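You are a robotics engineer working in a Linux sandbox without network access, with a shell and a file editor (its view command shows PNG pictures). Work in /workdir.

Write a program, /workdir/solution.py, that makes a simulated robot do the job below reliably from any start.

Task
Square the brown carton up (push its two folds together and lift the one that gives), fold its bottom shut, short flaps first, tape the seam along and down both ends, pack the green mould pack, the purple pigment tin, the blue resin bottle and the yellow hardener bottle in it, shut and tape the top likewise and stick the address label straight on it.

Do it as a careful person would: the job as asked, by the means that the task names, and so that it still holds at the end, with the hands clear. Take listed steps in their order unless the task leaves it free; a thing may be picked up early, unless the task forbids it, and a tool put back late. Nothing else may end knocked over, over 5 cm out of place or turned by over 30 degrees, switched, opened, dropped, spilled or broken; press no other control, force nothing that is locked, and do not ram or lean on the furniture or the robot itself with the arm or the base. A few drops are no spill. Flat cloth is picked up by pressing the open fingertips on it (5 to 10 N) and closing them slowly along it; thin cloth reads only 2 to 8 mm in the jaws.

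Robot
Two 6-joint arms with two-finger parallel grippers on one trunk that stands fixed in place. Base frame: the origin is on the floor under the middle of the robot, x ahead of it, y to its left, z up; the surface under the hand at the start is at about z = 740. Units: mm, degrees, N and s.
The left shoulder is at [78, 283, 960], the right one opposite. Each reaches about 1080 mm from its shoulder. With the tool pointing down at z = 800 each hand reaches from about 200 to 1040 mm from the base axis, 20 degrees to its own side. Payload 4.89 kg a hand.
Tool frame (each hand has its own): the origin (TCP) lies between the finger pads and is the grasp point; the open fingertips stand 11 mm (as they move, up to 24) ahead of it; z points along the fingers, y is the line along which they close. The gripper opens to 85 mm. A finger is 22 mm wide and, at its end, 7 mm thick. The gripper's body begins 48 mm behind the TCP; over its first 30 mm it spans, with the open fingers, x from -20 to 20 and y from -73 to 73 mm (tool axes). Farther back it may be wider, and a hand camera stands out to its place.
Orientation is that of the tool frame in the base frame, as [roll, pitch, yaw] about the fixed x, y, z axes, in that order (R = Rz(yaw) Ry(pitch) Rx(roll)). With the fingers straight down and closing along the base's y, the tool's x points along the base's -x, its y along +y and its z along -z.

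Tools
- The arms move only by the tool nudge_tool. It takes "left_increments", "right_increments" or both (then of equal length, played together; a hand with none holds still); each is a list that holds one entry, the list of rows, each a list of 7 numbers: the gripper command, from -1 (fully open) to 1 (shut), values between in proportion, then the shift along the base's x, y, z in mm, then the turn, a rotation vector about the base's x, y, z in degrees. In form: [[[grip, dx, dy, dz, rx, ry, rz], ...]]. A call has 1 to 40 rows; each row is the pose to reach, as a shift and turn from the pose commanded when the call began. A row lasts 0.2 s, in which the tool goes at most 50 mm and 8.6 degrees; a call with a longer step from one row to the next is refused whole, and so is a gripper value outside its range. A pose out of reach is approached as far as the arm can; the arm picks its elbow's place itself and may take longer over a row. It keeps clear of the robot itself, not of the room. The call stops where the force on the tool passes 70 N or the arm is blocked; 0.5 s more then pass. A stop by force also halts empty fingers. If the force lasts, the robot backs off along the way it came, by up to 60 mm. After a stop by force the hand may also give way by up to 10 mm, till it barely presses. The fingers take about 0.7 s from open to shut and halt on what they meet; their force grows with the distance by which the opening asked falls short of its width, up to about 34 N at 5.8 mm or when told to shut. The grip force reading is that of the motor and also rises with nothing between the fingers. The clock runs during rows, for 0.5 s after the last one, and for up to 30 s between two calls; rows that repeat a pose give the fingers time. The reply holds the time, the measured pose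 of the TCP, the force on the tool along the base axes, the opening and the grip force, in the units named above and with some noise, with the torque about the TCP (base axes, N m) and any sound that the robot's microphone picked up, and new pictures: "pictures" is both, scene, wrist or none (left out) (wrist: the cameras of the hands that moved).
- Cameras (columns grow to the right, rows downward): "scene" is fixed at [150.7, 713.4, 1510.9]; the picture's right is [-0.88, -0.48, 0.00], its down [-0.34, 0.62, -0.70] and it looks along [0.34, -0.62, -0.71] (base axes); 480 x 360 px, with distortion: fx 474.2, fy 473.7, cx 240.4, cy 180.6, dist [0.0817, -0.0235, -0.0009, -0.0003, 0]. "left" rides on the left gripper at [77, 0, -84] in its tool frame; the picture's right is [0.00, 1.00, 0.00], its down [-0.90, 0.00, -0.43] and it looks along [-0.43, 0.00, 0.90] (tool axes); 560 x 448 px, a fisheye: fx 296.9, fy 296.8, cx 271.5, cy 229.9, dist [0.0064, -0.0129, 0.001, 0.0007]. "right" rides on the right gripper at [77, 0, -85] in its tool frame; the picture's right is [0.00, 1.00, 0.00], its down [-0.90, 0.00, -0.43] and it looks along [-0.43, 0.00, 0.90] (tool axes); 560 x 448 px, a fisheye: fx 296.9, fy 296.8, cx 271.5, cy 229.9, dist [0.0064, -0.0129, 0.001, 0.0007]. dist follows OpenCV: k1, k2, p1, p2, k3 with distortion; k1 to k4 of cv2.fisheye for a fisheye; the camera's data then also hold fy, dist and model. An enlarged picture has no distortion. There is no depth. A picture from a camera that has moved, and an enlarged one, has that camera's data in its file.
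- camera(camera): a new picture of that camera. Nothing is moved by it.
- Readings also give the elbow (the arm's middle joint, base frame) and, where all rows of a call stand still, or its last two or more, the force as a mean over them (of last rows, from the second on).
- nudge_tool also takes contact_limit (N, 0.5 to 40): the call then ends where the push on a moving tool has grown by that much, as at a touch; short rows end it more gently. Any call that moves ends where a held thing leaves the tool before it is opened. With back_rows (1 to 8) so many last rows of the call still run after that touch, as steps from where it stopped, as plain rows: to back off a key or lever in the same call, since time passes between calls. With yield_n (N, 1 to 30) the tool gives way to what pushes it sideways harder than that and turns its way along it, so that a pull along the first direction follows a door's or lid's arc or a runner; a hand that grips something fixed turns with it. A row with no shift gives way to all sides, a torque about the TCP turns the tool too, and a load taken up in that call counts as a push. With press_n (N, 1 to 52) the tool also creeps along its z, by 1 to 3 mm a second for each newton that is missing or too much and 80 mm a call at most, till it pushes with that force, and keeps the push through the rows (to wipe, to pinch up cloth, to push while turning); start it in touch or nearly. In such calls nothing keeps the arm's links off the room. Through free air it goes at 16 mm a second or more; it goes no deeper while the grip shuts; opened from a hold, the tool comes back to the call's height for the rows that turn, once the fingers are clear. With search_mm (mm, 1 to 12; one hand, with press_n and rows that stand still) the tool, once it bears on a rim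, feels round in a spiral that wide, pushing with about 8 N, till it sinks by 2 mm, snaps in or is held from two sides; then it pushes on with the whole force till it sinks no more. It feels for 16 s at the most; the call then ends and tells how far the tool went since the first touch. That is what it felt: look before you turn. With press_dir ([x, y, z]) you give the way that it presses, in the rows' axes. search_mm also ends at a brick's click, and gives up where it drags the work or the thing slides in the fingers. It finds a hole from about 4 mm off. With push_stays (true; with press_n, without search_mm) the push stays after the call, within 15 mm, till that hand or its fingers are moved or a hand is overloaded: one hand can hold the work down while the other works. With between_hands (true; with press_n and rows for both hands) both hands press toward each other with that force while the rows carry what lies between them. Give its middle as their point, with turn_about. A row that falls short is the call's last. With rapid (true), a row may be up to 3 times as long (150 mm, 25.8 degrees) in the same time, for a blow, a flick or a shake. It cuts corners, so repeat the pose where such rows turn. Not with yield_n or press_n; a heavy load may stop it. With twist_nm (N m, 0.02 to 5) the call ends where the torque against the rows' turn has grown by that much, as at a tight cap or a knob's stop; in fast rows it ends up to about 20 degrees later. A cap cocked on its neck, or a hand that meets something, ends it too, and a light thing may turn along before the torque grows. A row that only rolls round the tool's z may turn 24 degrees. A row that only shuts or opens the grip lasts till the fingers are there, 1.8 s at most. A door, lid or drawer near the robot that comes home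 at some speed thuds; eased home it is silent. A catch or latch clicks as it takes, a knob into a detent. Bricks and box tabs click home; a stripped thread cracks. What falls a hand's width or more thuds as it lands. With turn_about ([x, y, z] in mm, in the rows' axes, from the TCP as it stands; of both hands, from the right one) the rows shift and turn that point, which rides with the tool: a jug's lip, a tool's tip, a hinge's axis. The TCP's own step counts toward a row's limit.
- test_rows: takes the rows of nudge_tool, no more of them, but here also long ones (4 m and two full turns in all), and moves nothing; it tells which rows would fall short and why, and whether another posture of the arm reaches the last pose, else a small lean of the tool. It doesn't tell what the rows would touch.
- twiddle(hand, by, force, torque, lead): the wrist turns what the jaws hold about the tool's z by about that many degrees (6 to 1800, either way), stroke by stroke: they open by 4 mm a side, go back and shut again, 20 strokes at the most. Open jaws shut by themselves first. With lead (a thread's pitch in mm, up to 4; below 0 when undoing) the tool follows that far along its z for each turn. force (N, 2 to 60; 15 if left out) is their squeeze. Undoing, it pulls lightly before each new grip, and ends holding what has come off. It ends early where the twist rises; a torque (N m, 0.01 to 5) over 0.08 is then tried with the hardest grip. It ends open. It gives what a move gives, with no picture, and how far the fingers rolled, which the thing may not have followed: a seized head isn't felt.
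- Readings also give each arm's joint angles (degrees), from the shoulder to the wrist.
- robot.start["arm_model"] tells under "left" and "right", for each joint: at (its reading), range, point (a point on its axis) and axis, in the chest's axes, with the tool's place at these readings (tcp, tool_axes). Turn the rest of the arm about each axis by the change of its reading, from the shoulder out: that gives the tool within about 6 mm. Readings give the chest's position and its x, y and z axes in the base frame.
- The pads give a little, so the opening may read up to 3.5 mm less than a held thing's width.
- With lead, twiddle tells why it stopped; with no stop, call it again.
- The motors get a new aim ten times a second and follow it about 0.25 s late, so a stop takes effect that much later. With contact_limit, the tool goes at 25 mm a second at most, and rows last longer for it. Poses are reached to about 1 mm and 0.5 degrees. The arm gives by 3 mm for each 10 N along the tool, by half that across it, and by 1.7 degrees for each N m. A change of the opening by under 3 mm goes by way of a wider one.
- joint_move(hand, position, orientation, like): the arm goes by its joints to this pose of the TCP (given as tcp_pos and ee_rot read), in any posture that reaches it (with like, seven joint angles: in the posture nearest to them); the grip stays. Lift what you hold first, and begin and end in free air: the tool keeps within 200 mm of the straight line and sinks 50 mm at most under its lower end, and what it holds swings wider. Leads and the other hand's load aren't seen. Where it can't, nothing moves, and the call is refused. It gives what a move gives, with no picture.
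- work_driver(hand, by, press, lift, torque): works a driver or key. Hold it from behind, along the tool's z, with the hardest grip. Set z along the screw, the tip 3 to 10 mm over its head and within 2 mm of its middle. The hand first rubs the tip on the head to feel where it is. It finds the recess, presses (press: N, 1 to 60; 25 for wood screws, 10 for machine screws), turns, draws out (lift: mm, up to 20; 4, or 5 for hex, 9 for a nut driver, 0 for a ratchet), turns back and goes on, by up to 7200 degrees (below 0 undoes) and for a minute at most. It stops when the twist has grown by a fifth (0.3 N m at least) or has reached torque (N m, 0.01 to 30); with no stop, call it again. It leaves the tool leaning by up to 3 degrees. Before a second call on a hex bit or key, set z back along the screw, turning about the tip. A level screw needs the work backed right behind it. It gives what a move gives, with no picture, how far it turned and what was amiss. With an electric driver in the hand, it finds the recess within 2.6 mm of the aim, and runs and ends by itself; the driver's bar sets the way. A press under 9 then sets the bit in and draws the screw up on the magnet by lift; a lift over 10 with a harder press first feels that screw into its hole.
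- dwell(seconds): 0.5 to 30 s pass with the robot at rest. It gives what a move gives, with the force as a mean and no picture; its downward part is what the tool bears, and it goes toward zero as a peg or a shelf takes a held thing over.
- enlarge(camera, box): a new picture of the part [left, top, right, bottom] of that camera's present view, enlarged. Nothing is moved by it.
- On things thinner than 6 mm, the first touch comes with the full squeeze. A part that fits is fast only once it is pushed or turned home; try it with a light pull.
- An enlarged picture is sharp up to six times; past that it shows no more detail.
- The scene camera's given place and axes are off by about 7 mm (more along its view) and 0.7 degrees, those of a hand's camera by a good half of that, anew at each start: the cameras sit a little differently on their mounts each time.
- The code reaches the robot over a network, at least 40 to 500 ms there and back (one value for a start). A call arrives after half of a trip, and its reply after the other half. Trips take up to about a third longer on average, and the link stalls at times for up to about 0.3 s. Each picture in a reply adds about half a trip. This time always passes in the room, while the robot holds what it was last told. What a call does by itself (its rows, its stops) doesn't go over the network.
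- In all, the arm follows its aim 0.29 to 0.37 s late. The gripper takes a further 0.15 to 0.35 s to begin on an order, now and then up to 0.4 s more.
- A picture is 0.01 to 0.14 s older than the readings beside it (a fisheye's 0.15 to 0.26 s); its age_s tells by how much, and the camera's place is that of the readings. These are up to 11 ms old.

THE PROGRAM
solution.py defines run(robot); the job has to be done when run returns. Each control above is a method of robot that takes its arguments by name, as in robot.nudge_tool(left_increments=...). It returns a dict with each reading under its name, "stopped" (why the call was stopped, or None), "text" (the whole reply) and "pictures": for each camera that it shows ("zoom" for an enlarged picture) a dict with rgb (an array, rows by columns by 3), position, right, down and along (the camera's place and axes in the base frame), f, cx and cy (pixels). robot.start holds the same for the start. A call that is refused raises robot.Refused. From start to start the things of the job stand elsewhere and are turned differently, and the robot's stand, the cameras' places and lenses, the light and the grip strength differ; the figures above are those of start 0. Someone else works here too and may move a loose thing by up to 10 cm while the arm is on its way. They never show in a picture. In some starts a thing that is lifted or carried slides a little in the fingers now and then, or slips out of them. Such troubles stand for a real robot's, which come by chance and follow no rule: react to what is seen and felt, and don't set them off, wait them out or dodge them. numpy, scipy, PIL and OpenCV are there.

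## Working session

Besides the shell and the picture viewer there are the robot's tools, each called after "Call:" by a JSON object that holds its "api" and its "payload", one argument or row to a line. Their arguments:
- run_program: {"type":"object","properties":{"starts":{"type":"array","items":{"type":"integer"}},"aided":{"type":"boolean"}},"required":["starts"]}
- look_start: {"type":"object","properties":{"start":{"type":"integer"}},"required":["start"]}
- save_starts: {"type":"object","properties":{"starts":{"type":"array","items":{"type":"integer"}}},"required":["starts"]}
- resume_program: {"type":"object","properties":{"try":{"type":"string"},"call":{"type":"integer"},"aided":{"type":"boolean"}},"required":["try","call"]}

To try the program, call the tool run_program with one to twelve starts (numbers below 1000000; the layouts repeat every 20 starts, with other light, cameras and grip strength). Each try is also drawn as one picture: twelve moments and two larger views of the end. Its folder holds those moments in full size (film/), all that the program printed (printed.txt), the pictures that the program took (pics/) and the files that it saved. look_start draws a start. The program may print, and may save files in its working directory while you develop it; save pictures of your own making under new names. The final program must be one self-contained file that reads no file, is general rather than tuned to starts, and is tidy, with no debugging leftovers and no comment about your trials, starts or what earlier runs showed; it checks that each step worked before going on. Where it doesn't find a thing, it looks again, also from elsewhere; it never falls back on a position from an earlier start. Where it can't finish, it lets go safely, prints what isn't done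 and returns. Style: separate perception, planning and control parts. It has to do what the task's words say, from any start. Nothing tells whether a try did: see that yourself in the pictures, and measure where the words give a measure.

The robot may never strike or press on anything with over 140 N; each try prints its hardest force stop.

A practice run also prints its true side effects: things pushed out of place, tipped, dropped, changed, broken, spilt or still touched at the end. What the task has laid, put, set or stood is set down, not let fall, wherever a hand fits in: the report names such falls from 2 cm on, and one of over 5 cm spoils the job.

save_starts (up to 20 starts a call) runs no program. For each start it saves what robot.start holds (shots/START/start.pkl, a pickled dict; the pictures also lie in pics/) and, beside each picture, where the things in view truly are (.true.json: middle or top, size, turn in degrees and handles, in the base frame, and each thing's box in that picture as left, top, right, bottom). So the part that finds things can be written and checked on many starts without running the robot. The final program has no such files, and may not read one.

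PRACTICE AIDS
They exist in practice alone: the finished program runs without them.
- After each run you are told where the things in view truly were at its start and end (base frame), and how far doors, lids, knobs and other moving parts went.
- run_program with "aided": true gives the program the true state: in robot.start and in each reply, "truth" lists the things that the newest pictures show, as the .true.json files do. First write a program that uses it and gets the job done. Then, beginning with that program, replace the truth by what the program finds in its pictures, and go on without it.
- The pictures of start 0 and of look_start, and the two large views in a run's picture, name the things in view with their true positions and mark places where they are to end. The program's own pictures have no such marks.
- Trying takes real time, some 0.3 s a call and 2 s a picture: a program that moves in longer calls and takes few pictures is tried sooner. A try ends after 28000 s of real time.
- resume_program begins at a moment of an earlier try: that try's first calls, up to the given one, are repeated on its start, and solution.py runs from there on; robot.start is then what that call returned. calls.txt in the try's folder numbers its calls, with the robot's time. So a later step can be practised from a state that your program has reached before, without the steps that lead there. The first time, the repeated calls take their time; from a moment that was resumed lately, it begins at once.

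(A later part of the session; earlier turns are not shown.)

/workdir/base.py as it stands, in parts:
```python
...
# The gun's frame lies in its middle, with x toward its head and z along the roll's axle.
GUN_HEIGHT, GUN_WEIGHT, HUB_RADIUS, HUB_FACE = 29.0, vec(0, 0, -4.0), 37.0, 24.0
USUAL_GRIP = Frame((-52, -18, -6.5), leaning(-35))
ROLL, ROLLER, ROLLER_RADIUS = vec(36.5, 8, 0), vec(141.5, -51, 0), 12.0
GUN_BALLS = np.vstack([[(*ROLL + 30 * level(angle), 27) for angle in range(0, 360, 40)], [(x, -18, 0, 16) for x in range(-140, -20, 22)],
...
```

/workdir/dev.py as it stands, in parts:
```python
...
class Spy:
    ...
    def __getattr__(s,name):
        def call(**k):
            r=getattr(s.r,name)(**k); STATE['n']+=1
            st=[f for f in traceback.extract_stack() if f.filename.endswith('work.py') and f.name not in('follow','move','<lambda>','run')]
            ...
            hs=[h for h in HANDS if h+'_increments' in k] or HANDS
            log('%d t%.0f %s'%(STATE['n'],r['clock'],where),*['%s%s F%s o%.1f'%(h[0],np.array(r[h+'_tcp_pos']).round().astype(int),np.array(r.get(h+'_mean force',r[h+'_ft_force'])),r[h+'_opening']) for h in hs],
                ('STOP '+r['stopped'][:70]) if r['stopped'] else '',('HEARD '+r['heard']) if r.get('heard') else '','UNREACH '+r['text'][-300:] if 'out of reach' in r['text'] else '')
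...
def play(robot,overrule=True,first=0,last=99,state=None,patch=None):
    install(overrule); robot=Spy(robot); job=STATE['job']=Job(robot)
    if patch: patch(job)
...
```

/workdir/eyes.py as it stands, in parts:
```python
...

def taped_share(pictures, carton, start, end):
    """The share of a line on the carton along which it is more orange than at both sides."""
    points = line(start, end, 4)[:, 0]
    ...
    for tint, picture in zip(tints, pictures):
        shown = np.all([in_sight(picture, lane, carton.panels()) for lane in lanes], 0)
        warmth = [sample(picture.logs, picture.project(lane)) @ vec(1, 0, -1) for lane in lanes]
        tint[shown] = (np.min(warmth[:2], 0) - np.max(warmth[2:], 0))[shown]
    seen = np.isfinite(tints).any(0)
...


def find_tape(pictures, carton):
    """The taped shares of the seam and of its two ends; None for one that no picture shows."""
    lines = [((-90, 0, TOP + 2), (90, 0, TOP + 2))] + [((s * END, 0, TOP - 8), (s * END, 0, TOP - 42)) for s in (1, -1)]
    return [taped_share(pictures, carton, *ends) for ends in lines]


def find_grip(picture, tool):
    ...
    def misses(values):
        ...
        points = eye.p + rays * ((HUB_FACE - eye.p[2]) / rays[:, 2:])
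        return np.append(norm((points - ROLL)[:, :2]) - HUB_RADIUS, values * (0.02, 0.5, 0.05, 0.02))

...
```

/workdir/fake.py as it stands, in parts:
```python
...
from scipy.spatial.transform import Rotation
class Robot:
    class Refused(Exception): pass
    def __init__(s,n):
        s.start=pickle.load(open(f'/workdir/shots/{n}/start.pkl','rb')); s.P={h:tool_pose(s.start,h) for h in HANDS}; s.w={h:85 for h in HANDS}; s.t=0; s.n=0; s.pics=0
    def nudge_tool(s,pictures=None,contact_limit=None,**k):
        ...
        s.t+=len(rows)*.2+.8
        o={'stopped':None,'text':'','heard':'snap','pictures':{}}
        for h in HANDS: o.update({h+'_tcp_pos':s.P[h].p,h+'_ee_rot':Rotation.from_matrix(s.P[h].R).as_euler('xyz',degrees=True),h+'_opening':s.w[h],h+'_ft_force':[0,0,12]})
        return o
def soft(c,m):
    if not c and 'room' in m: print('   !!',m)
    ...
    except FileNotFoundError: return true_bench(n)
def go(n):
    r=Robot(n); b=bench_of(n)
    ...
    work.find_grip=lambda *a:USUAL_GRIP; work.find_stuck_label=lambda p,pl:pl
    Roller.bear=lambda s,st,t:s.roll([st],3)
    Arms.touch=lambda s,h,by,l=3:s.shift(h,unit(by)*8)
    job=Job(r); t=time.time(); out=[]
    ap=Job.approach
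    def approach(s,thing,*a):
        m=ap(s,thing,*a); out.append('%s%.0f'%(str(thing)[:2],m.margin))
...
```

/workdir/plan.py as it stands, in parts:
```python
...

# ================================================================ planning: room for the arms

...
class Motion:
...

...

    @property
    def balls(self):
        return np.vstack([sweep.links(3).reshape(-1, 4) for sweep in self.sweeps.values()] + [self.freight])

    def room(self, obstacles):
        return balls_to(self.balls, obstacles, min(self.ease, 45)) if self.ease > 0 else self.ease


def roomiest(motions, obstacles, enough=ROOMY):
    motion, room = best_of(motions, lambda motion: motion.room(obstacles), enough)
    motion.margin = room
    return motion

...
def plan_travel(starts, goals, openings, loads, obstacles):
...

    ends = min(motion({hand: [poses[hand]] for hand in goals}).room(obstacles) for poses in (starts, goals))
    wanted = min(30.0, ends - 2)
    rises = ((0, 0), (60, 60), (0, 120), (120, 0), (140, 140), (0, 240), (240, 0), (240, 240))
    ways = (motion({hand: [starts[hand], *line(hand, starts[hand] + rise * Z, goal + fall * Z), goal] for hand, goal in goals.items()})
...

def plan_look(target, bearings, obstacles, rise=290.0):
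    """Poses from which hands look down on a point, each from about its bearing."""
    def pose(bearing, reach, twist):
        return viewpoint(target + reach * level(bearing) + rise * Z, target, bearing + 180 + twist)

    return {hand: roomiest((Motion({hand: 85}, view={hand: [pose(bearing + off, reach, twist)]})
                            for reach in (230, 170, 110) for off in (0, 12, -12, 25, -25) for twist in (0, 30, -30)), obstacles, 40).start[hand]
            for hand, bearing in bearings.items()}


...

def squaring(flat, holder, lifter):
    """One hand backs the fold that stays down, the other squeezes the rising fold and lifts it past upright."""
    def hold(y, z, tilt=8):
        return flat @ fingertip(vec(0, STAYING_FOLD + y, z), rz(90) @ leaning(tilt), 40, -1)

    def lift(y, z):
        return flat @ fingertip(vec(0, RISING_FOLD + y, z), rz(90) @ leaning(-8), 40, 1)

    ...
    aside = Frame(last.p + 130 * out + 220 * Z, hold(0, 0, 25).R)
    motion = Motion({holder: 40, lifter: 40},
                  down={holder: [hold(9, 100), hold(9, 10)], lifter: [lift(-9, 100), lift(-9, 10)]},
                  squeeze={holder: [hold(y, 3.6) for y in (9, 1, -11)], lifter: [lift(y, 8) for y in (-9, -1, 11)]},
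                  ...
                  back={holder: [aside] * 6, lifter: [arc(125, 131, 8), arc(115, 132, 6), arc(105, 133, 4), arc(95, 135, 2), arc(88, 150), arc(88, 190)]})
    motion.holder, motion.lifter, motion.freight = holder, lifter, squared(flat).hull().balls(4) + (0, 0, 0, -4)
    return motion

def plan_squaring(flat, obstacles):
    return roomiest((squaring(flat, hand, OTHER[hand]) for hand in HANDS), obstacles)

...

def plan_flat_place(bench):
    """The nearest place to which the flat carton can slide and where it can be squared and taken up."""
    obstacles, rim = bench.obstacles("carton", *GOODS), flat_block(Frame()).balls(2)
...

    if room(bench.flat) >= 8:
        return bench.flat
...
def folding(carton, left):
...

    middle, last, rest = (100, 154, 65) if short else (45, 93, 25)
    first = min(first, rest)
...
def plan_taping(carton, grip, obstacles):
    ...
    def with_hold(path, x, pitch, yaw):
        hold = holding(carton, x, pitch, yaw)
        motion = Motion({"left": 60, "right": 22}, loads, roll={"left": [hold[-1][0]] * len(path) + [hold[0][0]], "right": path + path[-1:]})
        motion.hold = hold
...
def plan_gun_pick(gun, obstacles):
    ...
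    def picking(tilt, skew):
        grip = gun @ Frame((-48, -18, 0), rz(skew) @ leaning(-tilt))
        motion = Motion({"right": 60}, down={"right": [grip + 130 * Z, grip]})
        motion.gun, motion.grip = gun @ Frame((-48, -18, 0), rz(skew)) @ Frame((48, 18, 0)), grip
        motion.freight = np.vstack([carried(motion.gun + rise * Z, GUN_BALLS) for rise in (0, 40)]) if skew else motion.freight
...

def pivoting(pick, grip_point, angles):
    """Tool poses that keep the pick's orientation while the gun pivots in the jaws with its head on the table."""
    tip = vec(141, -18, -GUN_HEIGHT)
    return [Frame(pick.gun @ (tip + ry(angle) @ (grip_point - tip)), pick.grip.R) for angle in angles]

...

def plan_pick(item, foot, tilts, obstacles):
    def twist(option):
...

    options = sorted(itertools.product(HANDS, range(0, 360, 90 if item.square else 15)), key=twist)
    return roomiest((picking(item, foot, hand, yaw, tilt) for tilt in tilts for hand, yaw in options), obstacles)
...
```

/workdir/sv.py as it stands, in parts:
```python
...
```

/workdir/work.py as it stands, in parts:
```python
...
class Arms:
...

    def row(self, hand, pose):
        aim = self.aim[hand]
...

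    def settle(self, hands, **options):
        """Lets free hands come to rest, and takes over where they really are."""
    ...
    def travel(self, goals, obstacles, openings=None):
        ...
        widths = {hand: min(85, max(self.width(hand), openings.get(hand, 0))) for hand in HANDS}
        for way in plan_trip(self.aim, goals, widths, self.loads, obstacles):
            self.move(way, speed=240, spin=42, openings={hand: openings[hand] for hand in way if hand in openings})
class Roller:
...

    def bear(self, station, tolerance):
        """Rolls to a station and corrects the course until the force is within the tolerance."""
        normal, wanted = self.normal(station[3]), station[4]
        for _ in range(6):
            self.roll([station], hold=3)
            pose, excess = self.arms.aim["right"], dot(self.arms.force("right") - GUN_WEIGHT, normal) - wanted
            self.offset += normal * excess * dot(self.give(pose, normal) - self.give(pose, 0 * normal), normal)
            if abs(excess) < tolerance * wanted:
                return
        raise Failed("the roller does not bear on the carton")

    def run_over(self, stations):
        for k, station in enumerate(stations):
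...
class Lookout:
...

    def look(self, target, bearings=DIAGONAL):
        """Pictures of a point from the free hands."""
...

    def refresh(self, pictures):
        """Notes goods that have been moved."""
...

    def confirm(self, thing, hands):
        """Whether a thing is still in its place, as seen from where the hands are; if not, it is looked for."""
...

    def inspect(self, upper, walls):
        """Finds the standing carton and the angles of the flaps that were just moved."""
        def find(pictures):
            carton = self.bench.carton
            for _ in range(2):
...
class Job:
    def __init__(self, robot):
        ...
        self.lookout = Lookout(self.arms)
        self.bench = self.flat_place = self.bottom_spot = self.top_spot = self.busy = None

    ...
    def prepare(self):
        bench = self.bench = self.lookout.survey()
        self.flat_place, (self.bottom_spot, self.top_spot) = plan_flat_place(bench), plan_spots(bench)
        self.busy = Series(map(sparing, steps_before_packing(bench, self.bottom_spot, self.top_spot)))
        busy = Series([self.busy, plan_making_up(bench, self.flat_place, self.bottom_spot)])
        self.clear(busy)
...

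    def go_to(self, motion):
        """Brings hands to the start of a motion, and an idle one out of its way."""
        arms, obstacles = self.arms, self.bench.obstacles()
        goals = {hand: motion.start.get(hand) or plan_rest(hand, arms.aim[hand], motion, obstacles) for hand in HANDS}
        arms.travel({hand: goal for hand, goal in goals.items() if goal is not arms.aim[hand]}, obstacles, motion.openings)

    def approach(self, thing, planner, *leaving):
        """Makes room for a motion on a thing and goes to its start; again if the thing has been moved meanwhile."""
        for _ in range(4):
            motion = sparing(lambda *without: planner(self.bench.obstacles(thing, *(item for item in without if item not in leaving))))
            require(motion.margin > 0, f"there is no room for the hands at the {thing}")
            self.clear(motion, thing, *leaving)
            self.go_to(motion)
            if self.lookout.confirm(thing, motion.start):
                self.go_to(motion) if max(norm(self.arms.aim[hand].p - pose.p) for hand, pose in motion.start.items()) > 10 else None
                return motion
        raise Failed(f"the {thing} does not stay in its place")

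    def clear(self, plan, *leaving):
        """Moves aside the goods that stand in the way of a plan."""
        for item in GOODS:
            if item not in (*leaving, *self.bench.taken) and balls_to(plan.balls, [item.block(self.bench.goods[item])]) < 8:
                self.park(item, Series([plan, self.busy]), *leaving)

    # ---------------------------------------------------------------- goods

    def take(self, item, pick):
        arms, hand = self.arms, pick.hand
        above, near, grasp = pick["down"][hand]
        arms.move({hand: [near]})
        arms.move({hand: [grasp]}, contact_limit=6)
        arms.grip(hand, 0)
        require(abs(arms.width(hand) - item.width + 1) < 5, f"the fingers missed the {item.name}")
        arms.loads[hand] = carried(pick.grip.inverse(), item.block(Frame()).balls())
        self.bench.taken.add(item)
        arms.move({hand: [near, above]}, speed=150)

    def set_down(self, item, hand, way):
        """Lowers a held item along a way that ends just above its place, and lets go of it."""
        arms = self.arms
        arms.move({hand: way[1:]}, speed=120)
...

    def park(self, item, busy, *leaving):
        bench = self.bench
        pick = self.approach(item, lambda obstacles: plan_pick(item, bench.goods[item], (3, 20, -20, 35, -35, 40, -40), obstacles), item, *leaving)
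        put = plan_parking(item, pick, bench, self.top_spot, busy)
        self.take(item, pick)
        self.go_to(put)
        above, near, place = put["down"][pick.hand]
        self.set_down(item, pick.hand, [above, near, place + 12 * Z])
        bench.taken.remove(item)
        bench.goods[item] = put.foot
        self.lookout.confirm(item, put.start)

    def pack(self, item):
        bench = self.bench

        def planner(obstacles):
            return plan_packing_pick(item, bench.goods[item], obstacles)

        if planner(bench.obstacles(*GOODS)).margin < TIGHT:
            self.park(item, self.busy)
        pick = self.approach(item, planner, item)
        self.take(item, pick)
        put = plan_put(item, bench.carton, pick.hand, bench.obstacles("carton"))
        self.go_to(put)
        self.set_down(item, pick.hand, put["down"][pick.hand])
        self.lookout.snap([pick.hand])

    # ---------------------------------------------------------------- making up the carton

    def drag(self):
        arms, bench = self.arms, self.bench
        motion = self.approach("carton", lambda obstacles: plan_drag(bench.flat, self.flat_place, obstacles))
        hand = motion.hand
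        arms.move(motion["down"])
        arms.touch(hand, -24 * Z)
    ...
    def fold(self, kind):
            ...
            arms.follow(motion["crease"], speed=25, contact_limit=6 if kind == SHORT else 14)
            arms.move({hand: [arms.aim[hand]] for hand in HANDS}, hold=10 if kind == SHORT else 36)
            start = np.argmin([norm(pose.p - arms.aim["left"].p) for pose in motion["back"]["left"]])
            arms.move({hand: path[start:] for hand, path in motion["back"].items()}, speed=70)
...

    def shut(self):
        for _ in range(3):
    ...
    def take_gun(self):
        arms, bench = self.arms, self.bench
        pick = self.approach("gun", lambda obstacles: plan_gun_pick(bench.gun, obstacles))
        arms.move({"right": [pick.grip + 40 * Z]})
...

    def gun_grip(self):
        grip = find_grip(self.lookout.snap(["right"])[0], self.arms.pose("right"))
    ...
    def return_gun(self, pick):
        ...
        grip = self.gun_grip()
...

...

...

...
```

View /workdir/v/a.png

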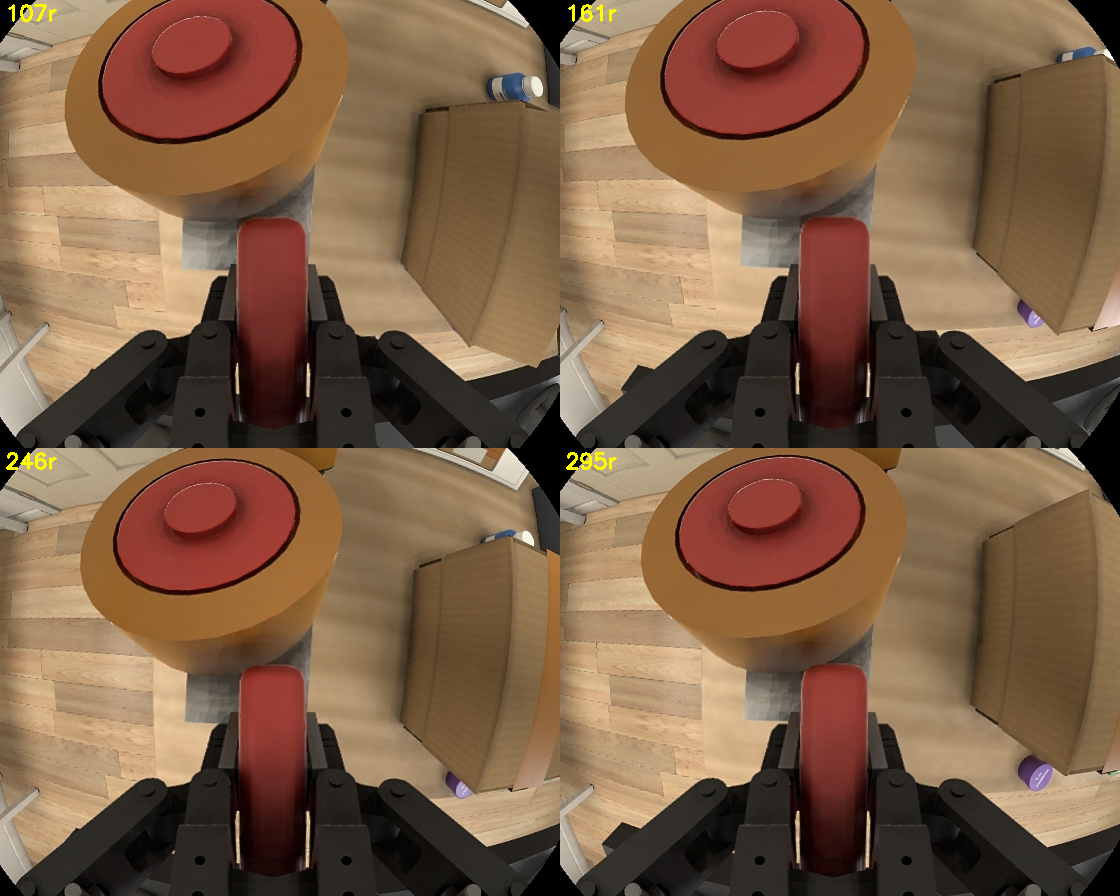

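```bash
cd /workdir; cat > t1.py <<'E'
from sn import *
import eyes
D=[]
for run,n in snaps('044_*','gun_grip'):
    S=snap(run,n); t=S['T'].get('red tape gun'); tool=tool_pose(S['reply'],'right')
    gun=Frame(t['centre'],rz(t['yaw'])@ry(t['tilt'])); D.append((S['pics'][0],tool,gun.inverse()@tool))
for R,F in ((36,26),(35,26),(35,25),(35.5,25),(35.5,24),(35,24),(35,27),(36,23),(34.5,26)):
    eyes.HUB_RADIUS,eyes.HUB_FACE=R,F
    e=np.array([g@find_grip(p,tool).inverse()@ROLLER-ROLLER for p,tool,g in D])
    print(R,F,e.mean(0),e.std(0))
E
python3 t1.py
```

```text
36 26 [ 0.66  1.32 -1.89] [1.03 0.87 1.36]
35 26 [-1.47  0.56  0.32] [1.09 0.88 1.33]
35 25 [-1.47  0.56  1.33] [1.09 0.88 1.33]
35.5 25 [-0.41  0.94  0.22] [1.06 0.88 1.35]
35.5 24 [-0.41  0.94  1.22] [1.06 0.88 1.35]
35 24 [-1.48  0.56  2.33] [1.09 0.89 1.33]
35 27 [-1.46  0.56 -0.68] [1.1  0.88 1.33]
36 23 [0.65 1.32 1.11] [1.02 0.87 1.36]
34.5 26 [-2.53  0.18  1.43] [1.13 0.89 1.32]
```

```bash
cd /workdir
python3 - <<'E'
import re
def sub(f,a,b,n=1):
    s=open(f).read(); assert s.count(a)>=1,(f,a); assert n==0 or s.count(a)==n,(f,a,s.count(a)); open(f,'w').write(s.replace(a,b))
sub('base.py','29.0, vec(0, 0, -4.0), 37.0, 24.0','29.0, vec(0, 0, -4.0), 35.6, 25.0')
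sub('base.py','Frame((-52, -18, -6.5), leaning(-35))','Frame((-55.5, -17.5, -6.5), leaning(-34))')
sub('eyes.py','values * (0.02, 0.5, 0.05, 0.02))','values * (0.02, 1.5, 0.05, 0.02))')
# travel
sub('plan.py','''    ends = min(motion({hand: [poses[hand]] for hand in goals}).room(obstacles) for poses in (starts, goals))
    wanted = min(30.0, ends - 2)
''','''    first, last = (motion({hand: [poses[hand]] for hand in goals}) for poses in (starts, goals))
    if last.ease <= 0:
        return None
    wanted = min(32.0, first.room(obstacles), last.room(obstacles)) - 2
''')
sub('plan.py','''    @property
    def balls(self):
        return np.vstack([motion.balls for motion in self])
''','''    @property
    def balls(self):
        return np.vstack([motion.balls for motion in self])

    @property
    def start(self):
        return self[0].start

    @property
    def openings(self):
        return self[0].openings
''')
sub('plan.py','''def plan_look(target, bearings, obstacles, rise=290.0):
    """Poses from which hands look down on a point, each from about its bearing."""
    def pose(bearing, reach, twist):
        return viewpoint(target + reach * level(bearing) + rise * Z, target, bearing + 180 + twist)

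    return {hand: roomiest((Motion({hand: 85}, view={hand: [pose(bearing + off, reach, twist)]})
                            for reach in (230, 170, 110) for off in (0, 12, -12, 25, -25) for twist in (0, 30, -30)), obstacles, 40).start[hand]
            for hand, bearing in bearings.items()}
''','''def plan_look(target, bearings, reaches, obstacles):
    """Poses from which hands look down on a point, each from about its bearing and at one of some distances."""
    def pose(bearing, reach, twist):
        return viewpoint(target + reach * level(bearing) + 290 * Z, target, bearing + 180 + twist)

    return {hand: roomiest((Motion({hand: 85}, view={hand: [pose(bearing + off, reach, twist)]})
                            for reach in reaches for off in (0, 12, -12, 25, -25) for twist in (0, 30, -30)), obstacles, 40).start[hand]
            for hand, bearing in bearings.items()}
''')
# squaring
sub('plan.py','''def squaring(flat, holder, lifter):''','''def squaring(flat, holder, lifter, height):''')
sub('plan.py','''vec(0, RISING_FOLD + y, z), rz(90) @ leaning(-8), 40, 1)''','''vec(0, RISING_FOLD + y, z + 0.6 + height * np.interp(z, (20, 60), (1, 0))), rz(90) @ leaning(-8), 40, 1)''')
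sub('plan.py','''vec(0, STAYING_FOLD + y, z), rz(90)''','''vec(0, STAYING_FOLD + y, z + 0.6), rz(90)''')
s=open('plan.py').read()
a=s.index('    motion = Motion({holder: 40, lifter: 40},'); b=s.index('    motion.holder, motion.lifter')
L=s[a:b].split('\n'); s=s[:a]+'\n'.join([L[0]]+['  '+l if l else l for l in L[1:]])+s[b:]
open('plan.py','w').write(s)
sub('plan.py','''lifter: [lift(-9, 100), lift(-9, 10)]},''','''lifter: [lift(-9, 100), lift(-9, 14)]},''')
sub('plan.py','''hold(9, 100), hold(9, 10)]''','''hold(9, 100), hold(9, 14)]''')
sub('plan.py','''def plan_squaring(flat, obstacles):
    return roomiest((squaring(flat, hand, OTHER[hand]) for hand in HANDS), obstacles)''','''def plan_squaring(flat, obstacles, height=0.0):
    """`height` raises the place at which the lifting fingers meet their fold."""
    return roomiest((squaring(flat, hand, OTHER[hand], height) for hand in HANDS), obstacles)''')
sub('plan.py','''def plan_flat_place(bench):
    """The nearest place to which the flat carton can slide and where it can be squared and taken up."""''','''def plan_flat_place(bench, enough=8):
    """The flat carton's place if it can be squared and taken up there, or else the nearest such place to which it can slide."""''')
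sub('plan.py','if room(bench.flat) >= 8:','if room(bench.flat) >= enough:')
sub('plan.py','(100, 154, 65) if short','(100, 160, 65) if short')
sub('plan.py','''        motion = Motion({"left": 60, "right": 22}, loads, roll={"left": [hold[-1][0]] * len(path) + [hold[0][0]], "right": path + path[-1:]})''',
'''        motion = Motion({"left": 70, "right": 22}, loads, roll={"left": [hold[0][0]] + [hold[-1][0]] * len(path), "right": path[:1] + path})''')
sub('plan.py','''        motion = Motion({"right": 60}, down={"right": [grip + 130 * Z, grip]})
        motion.gun, motion.grip = gun @ Frame((-48, -18, 0), rz(skew)) @ Frame((48, 18, 0)), grip''','''        motion = Motion({"right": 60}, down={"right": [grip + 130 * Z, grip + 45 * Z, grip]})
        motion.hand, motion.gun, motion.grip = "right", gun @ Frame(HANDLE, rz(skew)) - gun.R @ rz(skew) @ HANDLE, grip''')
sub('plan.py','grip = gun @ Frame((-48, -18, 0), rz(skew) @ leaning(-tilt))','grip = gun @ Frame(HANDLE, rz(skew) @ leaning(-tilt))')
sub('plan.py','''def pivoting(pick, grip_point, angles):''','''def pivoting(pick, angles):''')
sub('plan.py','(grip_point - tip)','(HANDLE - tip)')
sub('base.py','ROLL, ROLLER, ROLLER_RADIUS = vec(36.5, 8, 0), vec(141.5, -51, 0), 12.0','HANDLE, ROLL, ROLLER, ROLLER_RADIUS = vec(-48, -18, 0), vec(36.5, 8, 0), vec(141.5, -51, 0), 12.0')
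sub('plan.py','def plan_pick(item, foot, tilts, obstacles):','def plan_pick(item, foot, tilts, obstacles, hands=HANDS):')
sub('plan.py','itertools.product(HANDS, range(0, 360, 90','itertools.product(hands, range(0, 360, 90')
# tape measure: only views that face the surface
sub('eyes.py','''def taped_share(pictures, carton, start, end):
    """The share of a line on the carton along which it is more orange than at both sides."""''','''def taped_share(pictures, carton, start, end, normal):
    """The share of a line on the carton along which it is more orange than at both sides."""''')
sub('eyes.py','''        shown = np.all([in_sight(picture, lane, carton.panels()) for lane in lanes], 0)
''','''        shown = np.all([in_sight(picture, lane, carton.panels()) for lane in lanes], 0)
        shown &= unit(picture.frame.p - lanes[0]) @ carton.frame.R @ normal > cos(76)
''')
sub('eyes.py','''    lines = [((-90, 0, TOP + 2), (90, 0, TOP + 2))] + [((s * END, 0, TOP - 8), (s * END, 0, TOP - 42)) for s in (1, -1)]''',
'''    lines = [((-90, 0, TOP + 2), (90, 0, TOP + 2), Z)] + [((s * END, 0, TOP - 8), (s * END, 0, TOP - 42), s * X) for s in (1, -1)]''')
E
python3 - <<'E'
import sys; sys.path.insert(0,'/workdir')
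from plan import *
from fake import bench_of
# where can the hands look at the carton's ends from?
for n in (0,1,2,4,6,7,11,13,15,16):
    b=bench_of(n); s=plan_spots(b)[0]; b.carton=bottom_up(s,SHUT); ob=b.obstacles()
    P=plan_look(b.carton.frame.p,{'left':s.yaw+35,'right':s.yaw-145},(330,280,230),ob); o=[]
    for h,sg in zip(HANDS,(1,-1)):
        eye=b.carton.frame.inverse()@(P[h]@EYE).p; v=unit(eye-(sg*END,0,30)); o+=[eye.round(),round(np.degrees(np.arccos(sg*v[0]))),round(Motion({h:85},a={h:[P[h]]}).room(ob))]
    print(n,s.p[:2],round(s.yaw),*o)
E
```

```text
Still running in the background as job /tmp/bash_jobs.1000/637cfc612bcb (pid 6114).
```

```bash
cat /tmp/bash_jobs.1000/637cfc612bcb/stdout /tmp/bash_jobs.1000/637cfc612bcb/stderr; top -bn1 | head -12
```

```text
0 [490.  80.] -15 [165. 286. 290.] 80 41 [-270. -189.  290.] 62 45
1 [465.   5.] -15 [225. 241. 290.] 70 45 [-270. -189.  290.] 62 45
2 [465.  55.] 0 [270. 189. 290.] 62 45 [-270. -189.  290.] 62 45
4 [465. -20.] -15 [165. 286. 290.] 80 45 [-270. -189.  290.] 62 45
6 [490.  30.] 0 [225. 241. 290.] 70 45 [-270. -189.  290.] 62 45
7 [465.   5.] -15 [165. 286. 290.] 80 45 [-270. -189.  290.] 62 45
11 [590.  30.] -15 [165. 286. 290.] 80 45 [-270. -189.  290.] 62 45
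13 [540. 130.] 15 [270. 189. 290.] 62 45 [-270. -189.  290.] 62 45
15 [515.  30.] 0 [270. 189. 290.] 62 45 [-270. -189.  290.] 62 45
16 [565.  30.] 0 [225. 241. 290.] 70 45 [-270. -189.  290.] 62 45
top - 04:32:10 up  5:51,  0 users,  load average: 0.88, 0.89, 0.69
Tasks: 79 total, 1 running, 78 sleep, 0 d-sleep, 0 stopped, 0 zombie
%Cpu(s):  0.0 us,  0.0 sy,  0.0 ni, 97.7 id,  2.3 wa,  0.0 hi,  0.0 si,  0.0 st 
MiB Mem :   3984.8 total,   3543.0 free,    348.1 used,    314.5 buff/cache     
MiB Swap:      0.0 total,      0.0 free,      0.0 used.   3636.7 avail Mem 

  PID USER      PR  NI    VIRT    RES    SHR S  %CPU  %MEM     TIME+ COMMAND
    1 root      10 -10   68344  13644  10068 S   0.0   0.3   1:33.40 process_a+
    2 root      20   0       0      0      0 S   0.0   0.0   0:00.01 kthreadd
    3 root      20   0       0      0      0 S   0.0   0.0   0:00.00 pool_work+
    4 root       0 -20       0      0      0 I   0.0   0.0   0:00.00 kworker/R+
    5 root       0 -20       0      0      0 I   0.0   0.0   0:00.00 kworker/R+
```

```bash
cd /workdir; export OMP_NUM_THREADS=1; cat > ed.py <<'E'
def sub(f,a,b,n=1):
    s=open(f).read(); assert s.count(a)>=1,(f,a); assert n==0 or s.count(a)==n,(f,a,s.count(a)); open(f,'w').write(s.replace(a,b))
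def between(f,a,b,new):
    s=open(f).read(); assert s.count(a)==1,(a,s.count(a)); i=s.index(a); j=s.index(b,i+1) if b else len(s); open(f,'w').write(s[:i]+new+s[j:])
E
python3 - <<'E'
from ed import *
between('plan.py','def plan_look(','# ======','''def plan_look(hand, target, bearing, obstacles, reaches=(230, 170, 110), rise=290):
    """A pose from which a hand looks down on a point, from about a bearing."""
    def pose(bearing, reach, twist):
        return viewpoint(target + reach * level(bearing) + rise * Z, target, bearing + 180 + twist)

    return roomiest((Motion({hand: 85}, view={hand: [pose(bearing + off, reach, twist)]})
                     for reach in reaches for off in (0, 12, -12, 25, -25) for twist in (0, 30, -30)), obstacles, 40).start[hand]


def plan_end_looks(carton, obstacles):
    """Poses from which the left hand sees the carton's far end and the right hand its near end."""
    return {hand: plan_look(hand, carton.wall(wall) @ (25 * Z), carton.wall(wall).yaw + 20, obstacles, (140, 115, 90), 200)
            for hand, wall in zip(HANDS, (0, 2))}


''')
between('work.py','    def look(self','    def refresh(','''    def look_from(self, poses):
        self.arms.travel(poses, self.bench.obstacles(), dict.fromkeys(poses, 85))
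        pictures = self.snap(poses)
        self.refresh(pictures)
        return pictures

    def look(self, target, bearings=DIAGONAL):
        """Pictures of a point from the free hands."""
        return self.look_from({hand: plan_look(hand, target, bearings[hand], self.bench.obstacles()) for hand in self.arms.free()})

    def search(self, target, find, name):
        """Looks at a point from one pair of sides after another until `find` has a result."""
        for bearings in (DIAGONAL, {"left": 125, "right": -55}, {"left": 90, "right": -90}):
            found = find(self.look(target, bearings))
            if found is not None:
                return found
        raise Failed(f"no picture shows the {name}")

''')
between('work.py','    def confirm(self','    def inspect(','''    def in_place(self, thing, hands):
        """Whether a thing is still in its place, as seen from where the hands are."""
        found = self.find(thing, self.snap(hands))
        return found is not None and norm(found.p - self.bench.pose(thing).p) < 6

    def confirm(self, thing, hands):
        """Whether a thing is still in its place; if it does not seem so, it is looked for."""
        known = self.bench.pose(thing)
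        if not self.in_place(thing, hands):
            self.locate(thing)
        return norm(self.bench.pose(thing).p - known.p) < 3

''')
sub('work.py','''    def row(self, hand, pose):''','''    def free(self):
        return [hand for hand in HANDS if hand not in self.loads]

    def row(self, hand, pose):''')
between('work.py','    def bear(self','    def run_over','''    def bear(self, station, tolerance):
        """Rolls to a station and corrects the course until the force is within the tolerance."""
        normal, wanted = self.normal(station[3]), station[4]
        for _ in range(6):
            self.roll([station], hold=3)
            pose, excess = self.arms.aim["right"], dot(self.arms.force("right") - GUN_WEIGHT, normal) - wanted
            self.offset += normal * excess * dot(self.give(pose, normal) - self.give(pose, 0 * normal), normal)
            if abs(excess) < tolerance * wanted:
                return
        raise Failed("the roller does not bear on the carton")

''')
sub('work.py','''        for way in plan_trip(self.aim, goals, widths, self.loads, obstacles):''','''        goals = {hand: goal for hand, goal in goals.items() if max(goal.apart(self.aim[hand])) > 0.01}
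        for way in plan_trip(self.aim, goals, widths, self.loads, obstacles) if goals else []:''')
between('work.py','    def go_to(self','    def clear(self','''    def go_to(self, motion):
        """Brings hands to the start of a motion, and an idle one out of its way."""
        arms, obstacles = self.arms, self.bench.obstacles()
        goals = {hand: motion.start.get(hand) or plan_rest(hand, arms.aim[hand], motion, obstacles) for hand in HANDS}
        arms.travel(goals, obstacles, motion.openings)

    def approach(self, thing, planner, *leaving):
        """Makes room for a motion on a thing and goes to its start; again if the thing has been moved meanwhile."""
        for _ in range(4):
            motion = sparing(lambda *without: planner(self.bench.obstacles(thing, *(item for item in without if item not in leaving))))
            require(motion.margin > 0, f"there is no room for the hands at the {thing}")
            self.clear(motion, thing, *leaving)
            self.go_to(motion)
            known = self.bench.pose(thing)
            if self.lookout.in_place(thing, motion.start):
                return motion
            self.lookout.locate(thing)
            if norm(self.bench.pose(thing).p - known.p) < 3:
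                self.go_to(motion)
                return motion
        raise Failed(f"the {thing} does not stay in its place")

    def grasp(self, thing, planner, width, *leaving):
        """Shuts a hand on a thing of some width; after a miss, looks for it and tries again. Returns the motion."""
        arms, doubted = self.arms, False
        for _ in range(5):
            pick = self.approach(thing, planner, *leaving)
            hand, known = pick.hand, self.bench.pose(thing)
            above, near, grasp = pick["down"][hand]
            if not arms.follow({hand: [near]}, hold=1) and (doubted or self.lookout.in_place(thing, [hand])):
                if not arms.follow({hand: [grasp]}, contact_limit=6):
                    arms.grip(hand, 0)
                    if abs(arms.width(hand) - width + 0.5) < 4:
                        return pick
                    arms.grip(hand, pick.openings[hand])
            arms.move({hand: [near, above]}, speed=150)
            self.lookout.locate(thing)
            doubted = norm(self.bench.pose(thing).p - known.p) < 3
        raise Failed(f"the fingers get no hold on the {thing}")

''')
between('work.py','    def confirm(self','    def inspect(','')
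between('work.py','    def take(self','    def set_down','''    def lift(self, item, pick):
        above, near, _ = pick["down"][pick.hand]
        self.arms.loads[pick.hand] = carried(pick.grip.inverse(), item.block(Frame()).balls())
        self.bench.taken.add(item)
        self.arms.move({pick.hand: [near, above]}, speed=150)

''')
between('work.py','    def park(self','    # ----','''    def park(self, item, busy, *leaving):
        bench = self.bench

        def planner(obstacles):
            return plan_pick(item, bench.goods[item], (3, 20, -20, 35, -35, 40, -40), obstacles, self.arms.free())

        pick = self.grasp(item, planner, item.width, item, *leaving)
        put = plan_parking(item, pick, bench, self.top_spot, busy)
        self.lift(item, pick)
        self.go_to(put)
        above, near, place = put["down"][pick.hand]
        self.set_down(item, pick.hand, [above, near, place + 12 * Z])
        bench.taken.remove(item)
        bench.goods[item] = put.foot
        if not self.lookout.in_place(item, put.start):
            self.lookout.locate(item)

    def pack(self, item):
        bench = self.bench

        def planner(obstacles):
            return plan_packing_pick(item, bench.goods[item], obstacles)

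        if planner(bench.obstacles(*GOODS)).margin < TIGHT:
            self.park(item, self.busy)
        pick = self.grasp(item, planner, item.width, item)
        self.lift(item, pick)
        put = plan_put(item, bench.carton, pick.hand, bench.obstacles("carton"))
        self.go_to(put)
        self.lookout.snap([pick.hand])
        self.set_down(item, pick.hand, put["down"][pick.hand])
        self.lookout.snap([pick.hand])

''')
between('work.py','    def drag(self','        def find(pictures):\n            carton, score = find_skew','''    def drag(self, place):
        arms, bench = self.arms, self.bench
        motion = self.approach("carton", lambda obstacles: plan_drag(bench.flat, place, obstacles))
        hand = motion.hand
        arms.move(motion["down"])
        if arms.follow({hand: [arms.aim[hand] - 18 * Z]}, speed=15, contact_limit=3):
            arms.press(hand, 10)
            arms.move({hand: [Frame((*pose.p[:2], arms.aim[hand].p[2]), pose.R) for pose in motion["slide"][hand]]}, speed=50, spin=15, hold=1)
            bench.flat = place
        arms.shift(hand, 110 * Z)
        self.lookout.locate("carton")

    def make_room_for_squaring(self):
        """Slides the flat carton to where both hands can work on it."""
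        for enough in (8, 5, 3, 1):
            place = plan_flat_place(self.bench, enough)
            if max(place.apart(self.bench.flat)) < 1:
                break
            self.drag(place)

    def start_opening(self, motion):
        """Squeezes the folds and begins to lift one. Returns the squeeze that remains: a flat that opens gives way."""
        arms = self.arms
        if arms.follow(motion["down"], speed=100, hold=1) or not self.lookout.in_place("carton", HANDS) and False:
            return 0.0
        for stage, speed in (("squeeze", 25), ("open", 40)):
            if arms.follow(motion[stage], speed=speed, hold=2):
                return np.inf
        return norm((arms.force("left") - arms.force("right"))[:2]) / 2

    def square(self):
        arms, bench, height = self.arms, self.bench, 0.0
        for _ in range(5):
            self.make_room_for_squaring()
            motion = self.approach("carton", lambda obstacles: plan_squaring(bench.flat, obstacles, height))
            squeeze, known = self.start_opening(motion), bench.flat
            if 2.5 < squeeze < 11:
                break
            arms.move({hand: [arms.aim[hand].toward(path[-1], 0.8), path[-1], path[0]] for hand, path in motion["down"].items()}, speed=50)
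            self.lookout.locate("carton")
            height += 0 if norm(bench.flat.p - known.p) > 40 else 2 if squeeze > 3 else -1.5
        else:
            raise Failed("the flat carton does not open")
        arms.move(motion["rise"], speed=70, spin=20)
        arms.move(motion["hand_over"], speed=150)
        arms.move(motion["over"], speed=50)
        arms.follow({motion.lifter: motion["press"][motion.lifter]}, speed=25, contact_limit=8)
        arms.wait(4)
        arms.move(motion["back"], speed=70)
        bench.carton = squared(bench.flat)

''')
sub('work.py','''    def settle(self, hands''','''    def wait(self, seconds):
        self.reply = self.robot.dwell(seconds=seconds)

    def settle(self, hands''')
sub('work.py','''            arms.move({hand: [arms.aim[hand]] for hand in HANDS}, hold=10 if kind == SHORT else 36)
''','''            self.crease(kind)
''')
sub('work.py','''    def shut(self):''','''    def crease(self, kind):
        self.arms.wait(10)

    def shut(self):''')
sub('work.py','''        self.flat_place, (self.bottom_spot, self.top_spot) = plan_flat_place(bench), plan_spots(bench)
''','''        self.bottom_spot, self.top_spot = plan_spots(bench)
''')
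sub('work.py','plan_making_up(bench, self.flat_place, self.bottom_spot)','plan_making_up(bench, plan_flat_place(bench), self.bottom_spot)')
sub('work.py','self.bench = self.flat_place = self.bottom_spot','self.bench = self.bottom_spot')
between('work.py','        pick = self.approach("gun"','    def gun_grip','''        pick = self.grasp("gun", lambda obstacles: plan_gun_pick(bench.gun, obstacles), 22)
        arms.loads["right"] = carried(USUAL_GRIP.inverse(), GUN_BALLS)
        bench.taken.add("gun")
        arms.move({"right": [*pivoting(pick, (10, 20, 30, 40)), pick.grip + 200 * Z + 30 * pick.gun.R[:, 0]]}, speed=80, hold=2)
        return pick

''')
sub('work.py','''        grip = self.gun_grip()
        droop = (pick.gun @ grip).apart(pick.grip)[1]
        way = [pose + 2 * Z for pose in pivoting(pick, grip.p, np.linspace(droop + 3, 1, 4))]''','''        droop = (pick.gun @ self.gun_grip()).apart(pick.grip)[1]
        way = pivoting(pick, np.linspace(droop + 3, 0, 4))''')
sub('work.py','arms.move({"right": way}, speed=50, hold=1)','arms.move({"right": way}, speed=50, hold=2)')
between('work.py','        first, middle, last = plan_taping(','        bench.carton = bench.carton.changed(upper=SHUT)','''        first, middle, last = self.approach("carton", lambda obstacles: plan_taping(bench.carton, grip, obstacles))
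        roller = Roller(arms, bench.carton, grip)
        self.hold_down(first.hold)
''')
between('work.py','    def tape(self','    # ----','''    def tape(self):
        bench = self.bench
        for _ in range(3):
            self.clear(sparing(lambda *without: plan_taping(bench.carton, USUAL_GRIP, bench.obstacles("carton", "gun", *without))))
            pick = self.take_gun()
            self.lay_strip()
            self.return_gun(pick)
            if self.lookout.taped() > 0.85 or True:
                return
        raise Failed("the tape does not stick all along")

''')
sub('work.py','''    def inspect(self, upper''','''    def taped(self):
        """The least taped share of the seam and its two ends."""
        bench = self.bench
        pictures = self.look_from(plan_end_looks(bench.carton, bench.obstacles()))

        def find(more):
            frame = self.find("carton", more)
            if frame is not None:
                bench.put("carton", frame)
                pictures.extend(more)
                shares = find_tape(pictures, bench.carton)
                return None if None in shares else min(shares)

        return self.search(bench.carton.frame.p, find, "tape on the carton")

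    def inspect(self, upper''')
# dev
sub('dev.py','''            r=getattr(s.r,name)(**k); STATE['n']+=1''','''            aim=dict(STATE['job'].arms.aim); r=getattr(s.r,name)(**k); STATE['n']+=1
            def e(h): return 'e%s'%(np.array(r[h+'_tcp_pos'])-aim[h].p-k[h+'_increments'][0][-1][1:4]).round(1) if h+'_increments' in k and not r['stopped'] else \'\'''')
sub('dev.py',"""'%s%s F%s o%.1f'%(h[0],np.array(r[h+'_tcp_pos']).round().astype(int),""","""'%s%s%s F%s o%.1f'%(h[0],np.array(r[h+'_tcp_pos']).round().astype(int),e(h),""")
sub('dev.py','''    ap=Job.approach
''','''    def crease(s,kind):
        s.lookout.snap(HANDS); s.arms.wait(STATE.get('dwell',10) if kind==SHORT else 10); s.lookout.snap(HANDS)
    Job.crease=crease
    ap=Job.approach
''')
sub('dev.py',"install(overrule);","STATE['dwell']=(8,16,30)[int(robot.start['left_tcp_pos'][0])%3]; log('dwell',STATE['dwell']); install(overrule);")
sub('fake.py',"class Robot:\n","class Robot:\n    def dwell(s,seconds): s.t+=seconds; return s.last\n")
sub('fake.py',"        return o\n","        s.last=o; return o\n")
sub('fake.py',"    Roller.bear=","    Arms.width=lambda s,h:s.want; g=Job.grasp\n    def grasp(s,t,p,w,*l): s.arms.want=w; return g0(s,t,p,w,*l)\n    Job.grasp=grasp; Arms.want=85; Job.start_opening=lambda s,m:([s.arms.move(m[k]) for k in('down','squeeze','open')],6)[1]\n    Roller.bear=")
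sub('fake.py',"def go(n):","g0=Job.grasp\ndef go(n):")
sub('fake.py',"Arms.width=lambda s,h:s.want;","Arms.width=lambda s,h:s.want if s.reply[h+'_opening']<1 else s.reply[h+'_opening'];")
sub('fake.py',"o={'stopped':None,","o={'stopped':'touch' if contact_limit==3 else None,")
E
python3 fake.py 2 16 & python3 fake.py 6 0; wait
```

```text
2 465,55,0 515,55,0 sim 742 calls 353 pics 92 cpu 14 ye24 gr29 | ca37 | ca36 ca26 ca45 | ca26 ca45 | gu38 ca38 | ca20 ca21 | ca45 | gr20 | pu28 | bl18 | ye23 | ca26 ca45 | gu45 ca38 | la37 |
16 565,30,0 565,30,0 sim 679 calls 313 pics 82 cpu 4 | ca40 | ca38 ca45 | ca21 ca45 | gu21 ca38 | ca44 ca36 | ca45 | gr12 | pu21 | bl29 | ye24 | ca21 ca45 | gu45 ca38 | la29 |
6 490,30,0 490,30,0 sim 790 calls 366 pics 95 cpu 73 bl45 gr9 | ca6 ca24 | ca19 ca25 ca18 | ca26 ca45 | gu21 ca38 | ca31 ca22 | ca45 | gr26 | pu30 | bl27 | ye45 | ca26 ca44 | gu45 ca15 | la16 |
0 490,80,-15 490,80,-30 sim 765 calls 360 pics 94 cpu 396 pu14 bl24 ye28 | ca45 ca15 | ca24 ca11 | ca26 ca45 | gu14 ca38 | ca24 ca16 | ca45 | gr26 | pu15 | bl23 | ye26 | ca26 ca45 | gu45 ca10 | la42 |
```

```bash
cd /workdir; export OMP_NUM_THREADS=1; time python3 -c "
import cProfile,pstats,fake
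cProfile.run('fake.go(0)','/tmp/p'); pstats.Stats('/tmp/p').sort_stats('cumtime').print_stats(22)" | cut -c1-150 | tail -32
```

```text
Still running in the background as job /tmp/bash_jobs.1000/522f0eb96b79 (pid 6172).
```

```bash
cat /tmp/bash_jobs.1000/522f0eb96b79/stdout /tmp/bash_jobs.1000/522f0eb96b79/stderr; top -bn1 | head -10
```

```text
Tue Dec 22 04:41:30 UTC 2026
Tue Dec 22 04:51:11 2026    /tmp/p

         182707721 function calls (181719431 primitive calls) in 578.804 seconds

   Ordered by: cumulative time
   List reduced from 543 to 22 due to restriction <22>

   ncalls  tottime  percall  cumtime  percall filename:lineno(function)
        1    0.000    0.000  580.095  580.095 {built-in method builtins.exec}
        1    0.001    0.001  580.095  580.095 <string>:1(<module>)
        1    0.001    0.001  580.095  580.095 /workdir/fake.py:32(go)
 1956/189    1.365    0.001  576.402    3.050 /workdir/base.py:145(best_of)
     1869    0.051    0.000  548.725    0.294 /workdir/plan.py:49(roomiest)
      730    0.010    0.000  507.103    0.695 /workdir/plan.py:295(plan_carry)
        1    0.000    0.000  504.433  504.433 /workdir/work.py:267(prepare)
       58    0.002    0.000  497.799    8.583 /workdir/plan.py:302(plan_carries)
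      428    0.007    0.000  496.906    1.161 /workdir/plan.py:304(carries)
        1    0.001    0.001  400.438  400.438 /workdir/plan.py:644(plan_spots)
        2    0.002    0.001  400.437  200.219 /workdir/plan.py:615(plan_spot)
      325    0.027    0.000  398.814    1.227 /workdir/plan.py:619(room)
       54    0.001    0.000  378.699    7.013 /workdir/plan.py:332(plan_turning_over)
       53    0.001    0.000  374.915    7.074 /workdir/plan.py:604(<lambda>)
    29803    0.246    0.000  325.844    0.011 /workdir/plan.py:45(room)
    29503    0.087    0.000  324.411    0.011 /workdir/plan.py:50(<lambda>)
    29803    5.444    0.000  281.146    0.009 /workdir/plan.py:36(ease)
    25759    0.401    0.000  219.311    0.009 /workdir/plan.py:298(<genexpr>)
    25029    3.292    0.000  218.910    0.009 /workdir/plan.py:269(carrying)
    29808    0.767    0.000  169.953    0.006 /workdir/plan.py:31(sweeps)
       36    0.001    0.000  142.559    3.960 /workdir/plan.py:75(sparing)


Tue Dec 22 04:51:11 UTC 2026

real	9m41.145s
user	9m0.258s
sys	0m36.865s
top - 04:51:33 up  6:10,  0 users,  load average: 0.87, 1.00, 0.94
Tasks: 80 total, 1 running, 79 sleep, 0 d-sleep, 0 stopped, 0 zombie
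%Cpu(s):  0.0 us,  4.7 sy,  0.0 ni, 95.3 id,  0.0 wa,  0.0 hi,  0.0 si,  0.0 st 
MiB Mem :   3984.8 total,   3624.7 free,    354.1 used,    226.7 buff/cache     
MiB Swap:      0.0 total,      0.0 free,      0.0 used.   3630.7 avail Mem 

  PID USER      PR  NI    VIRT    RES    SHR S  %CPU  %MEM     TIME+ COMMAND
    1 root      10 -10   68344  13648  10068 S   4.9   0.3   1:37.54 process_a+
  441 root      20   0   42504  25840   5548 S   4.9   0.6   3:13.21 python3.13
    2 root      20   0       0      0      0 S   0.0   0.0   0:00.01 kthreadd
```

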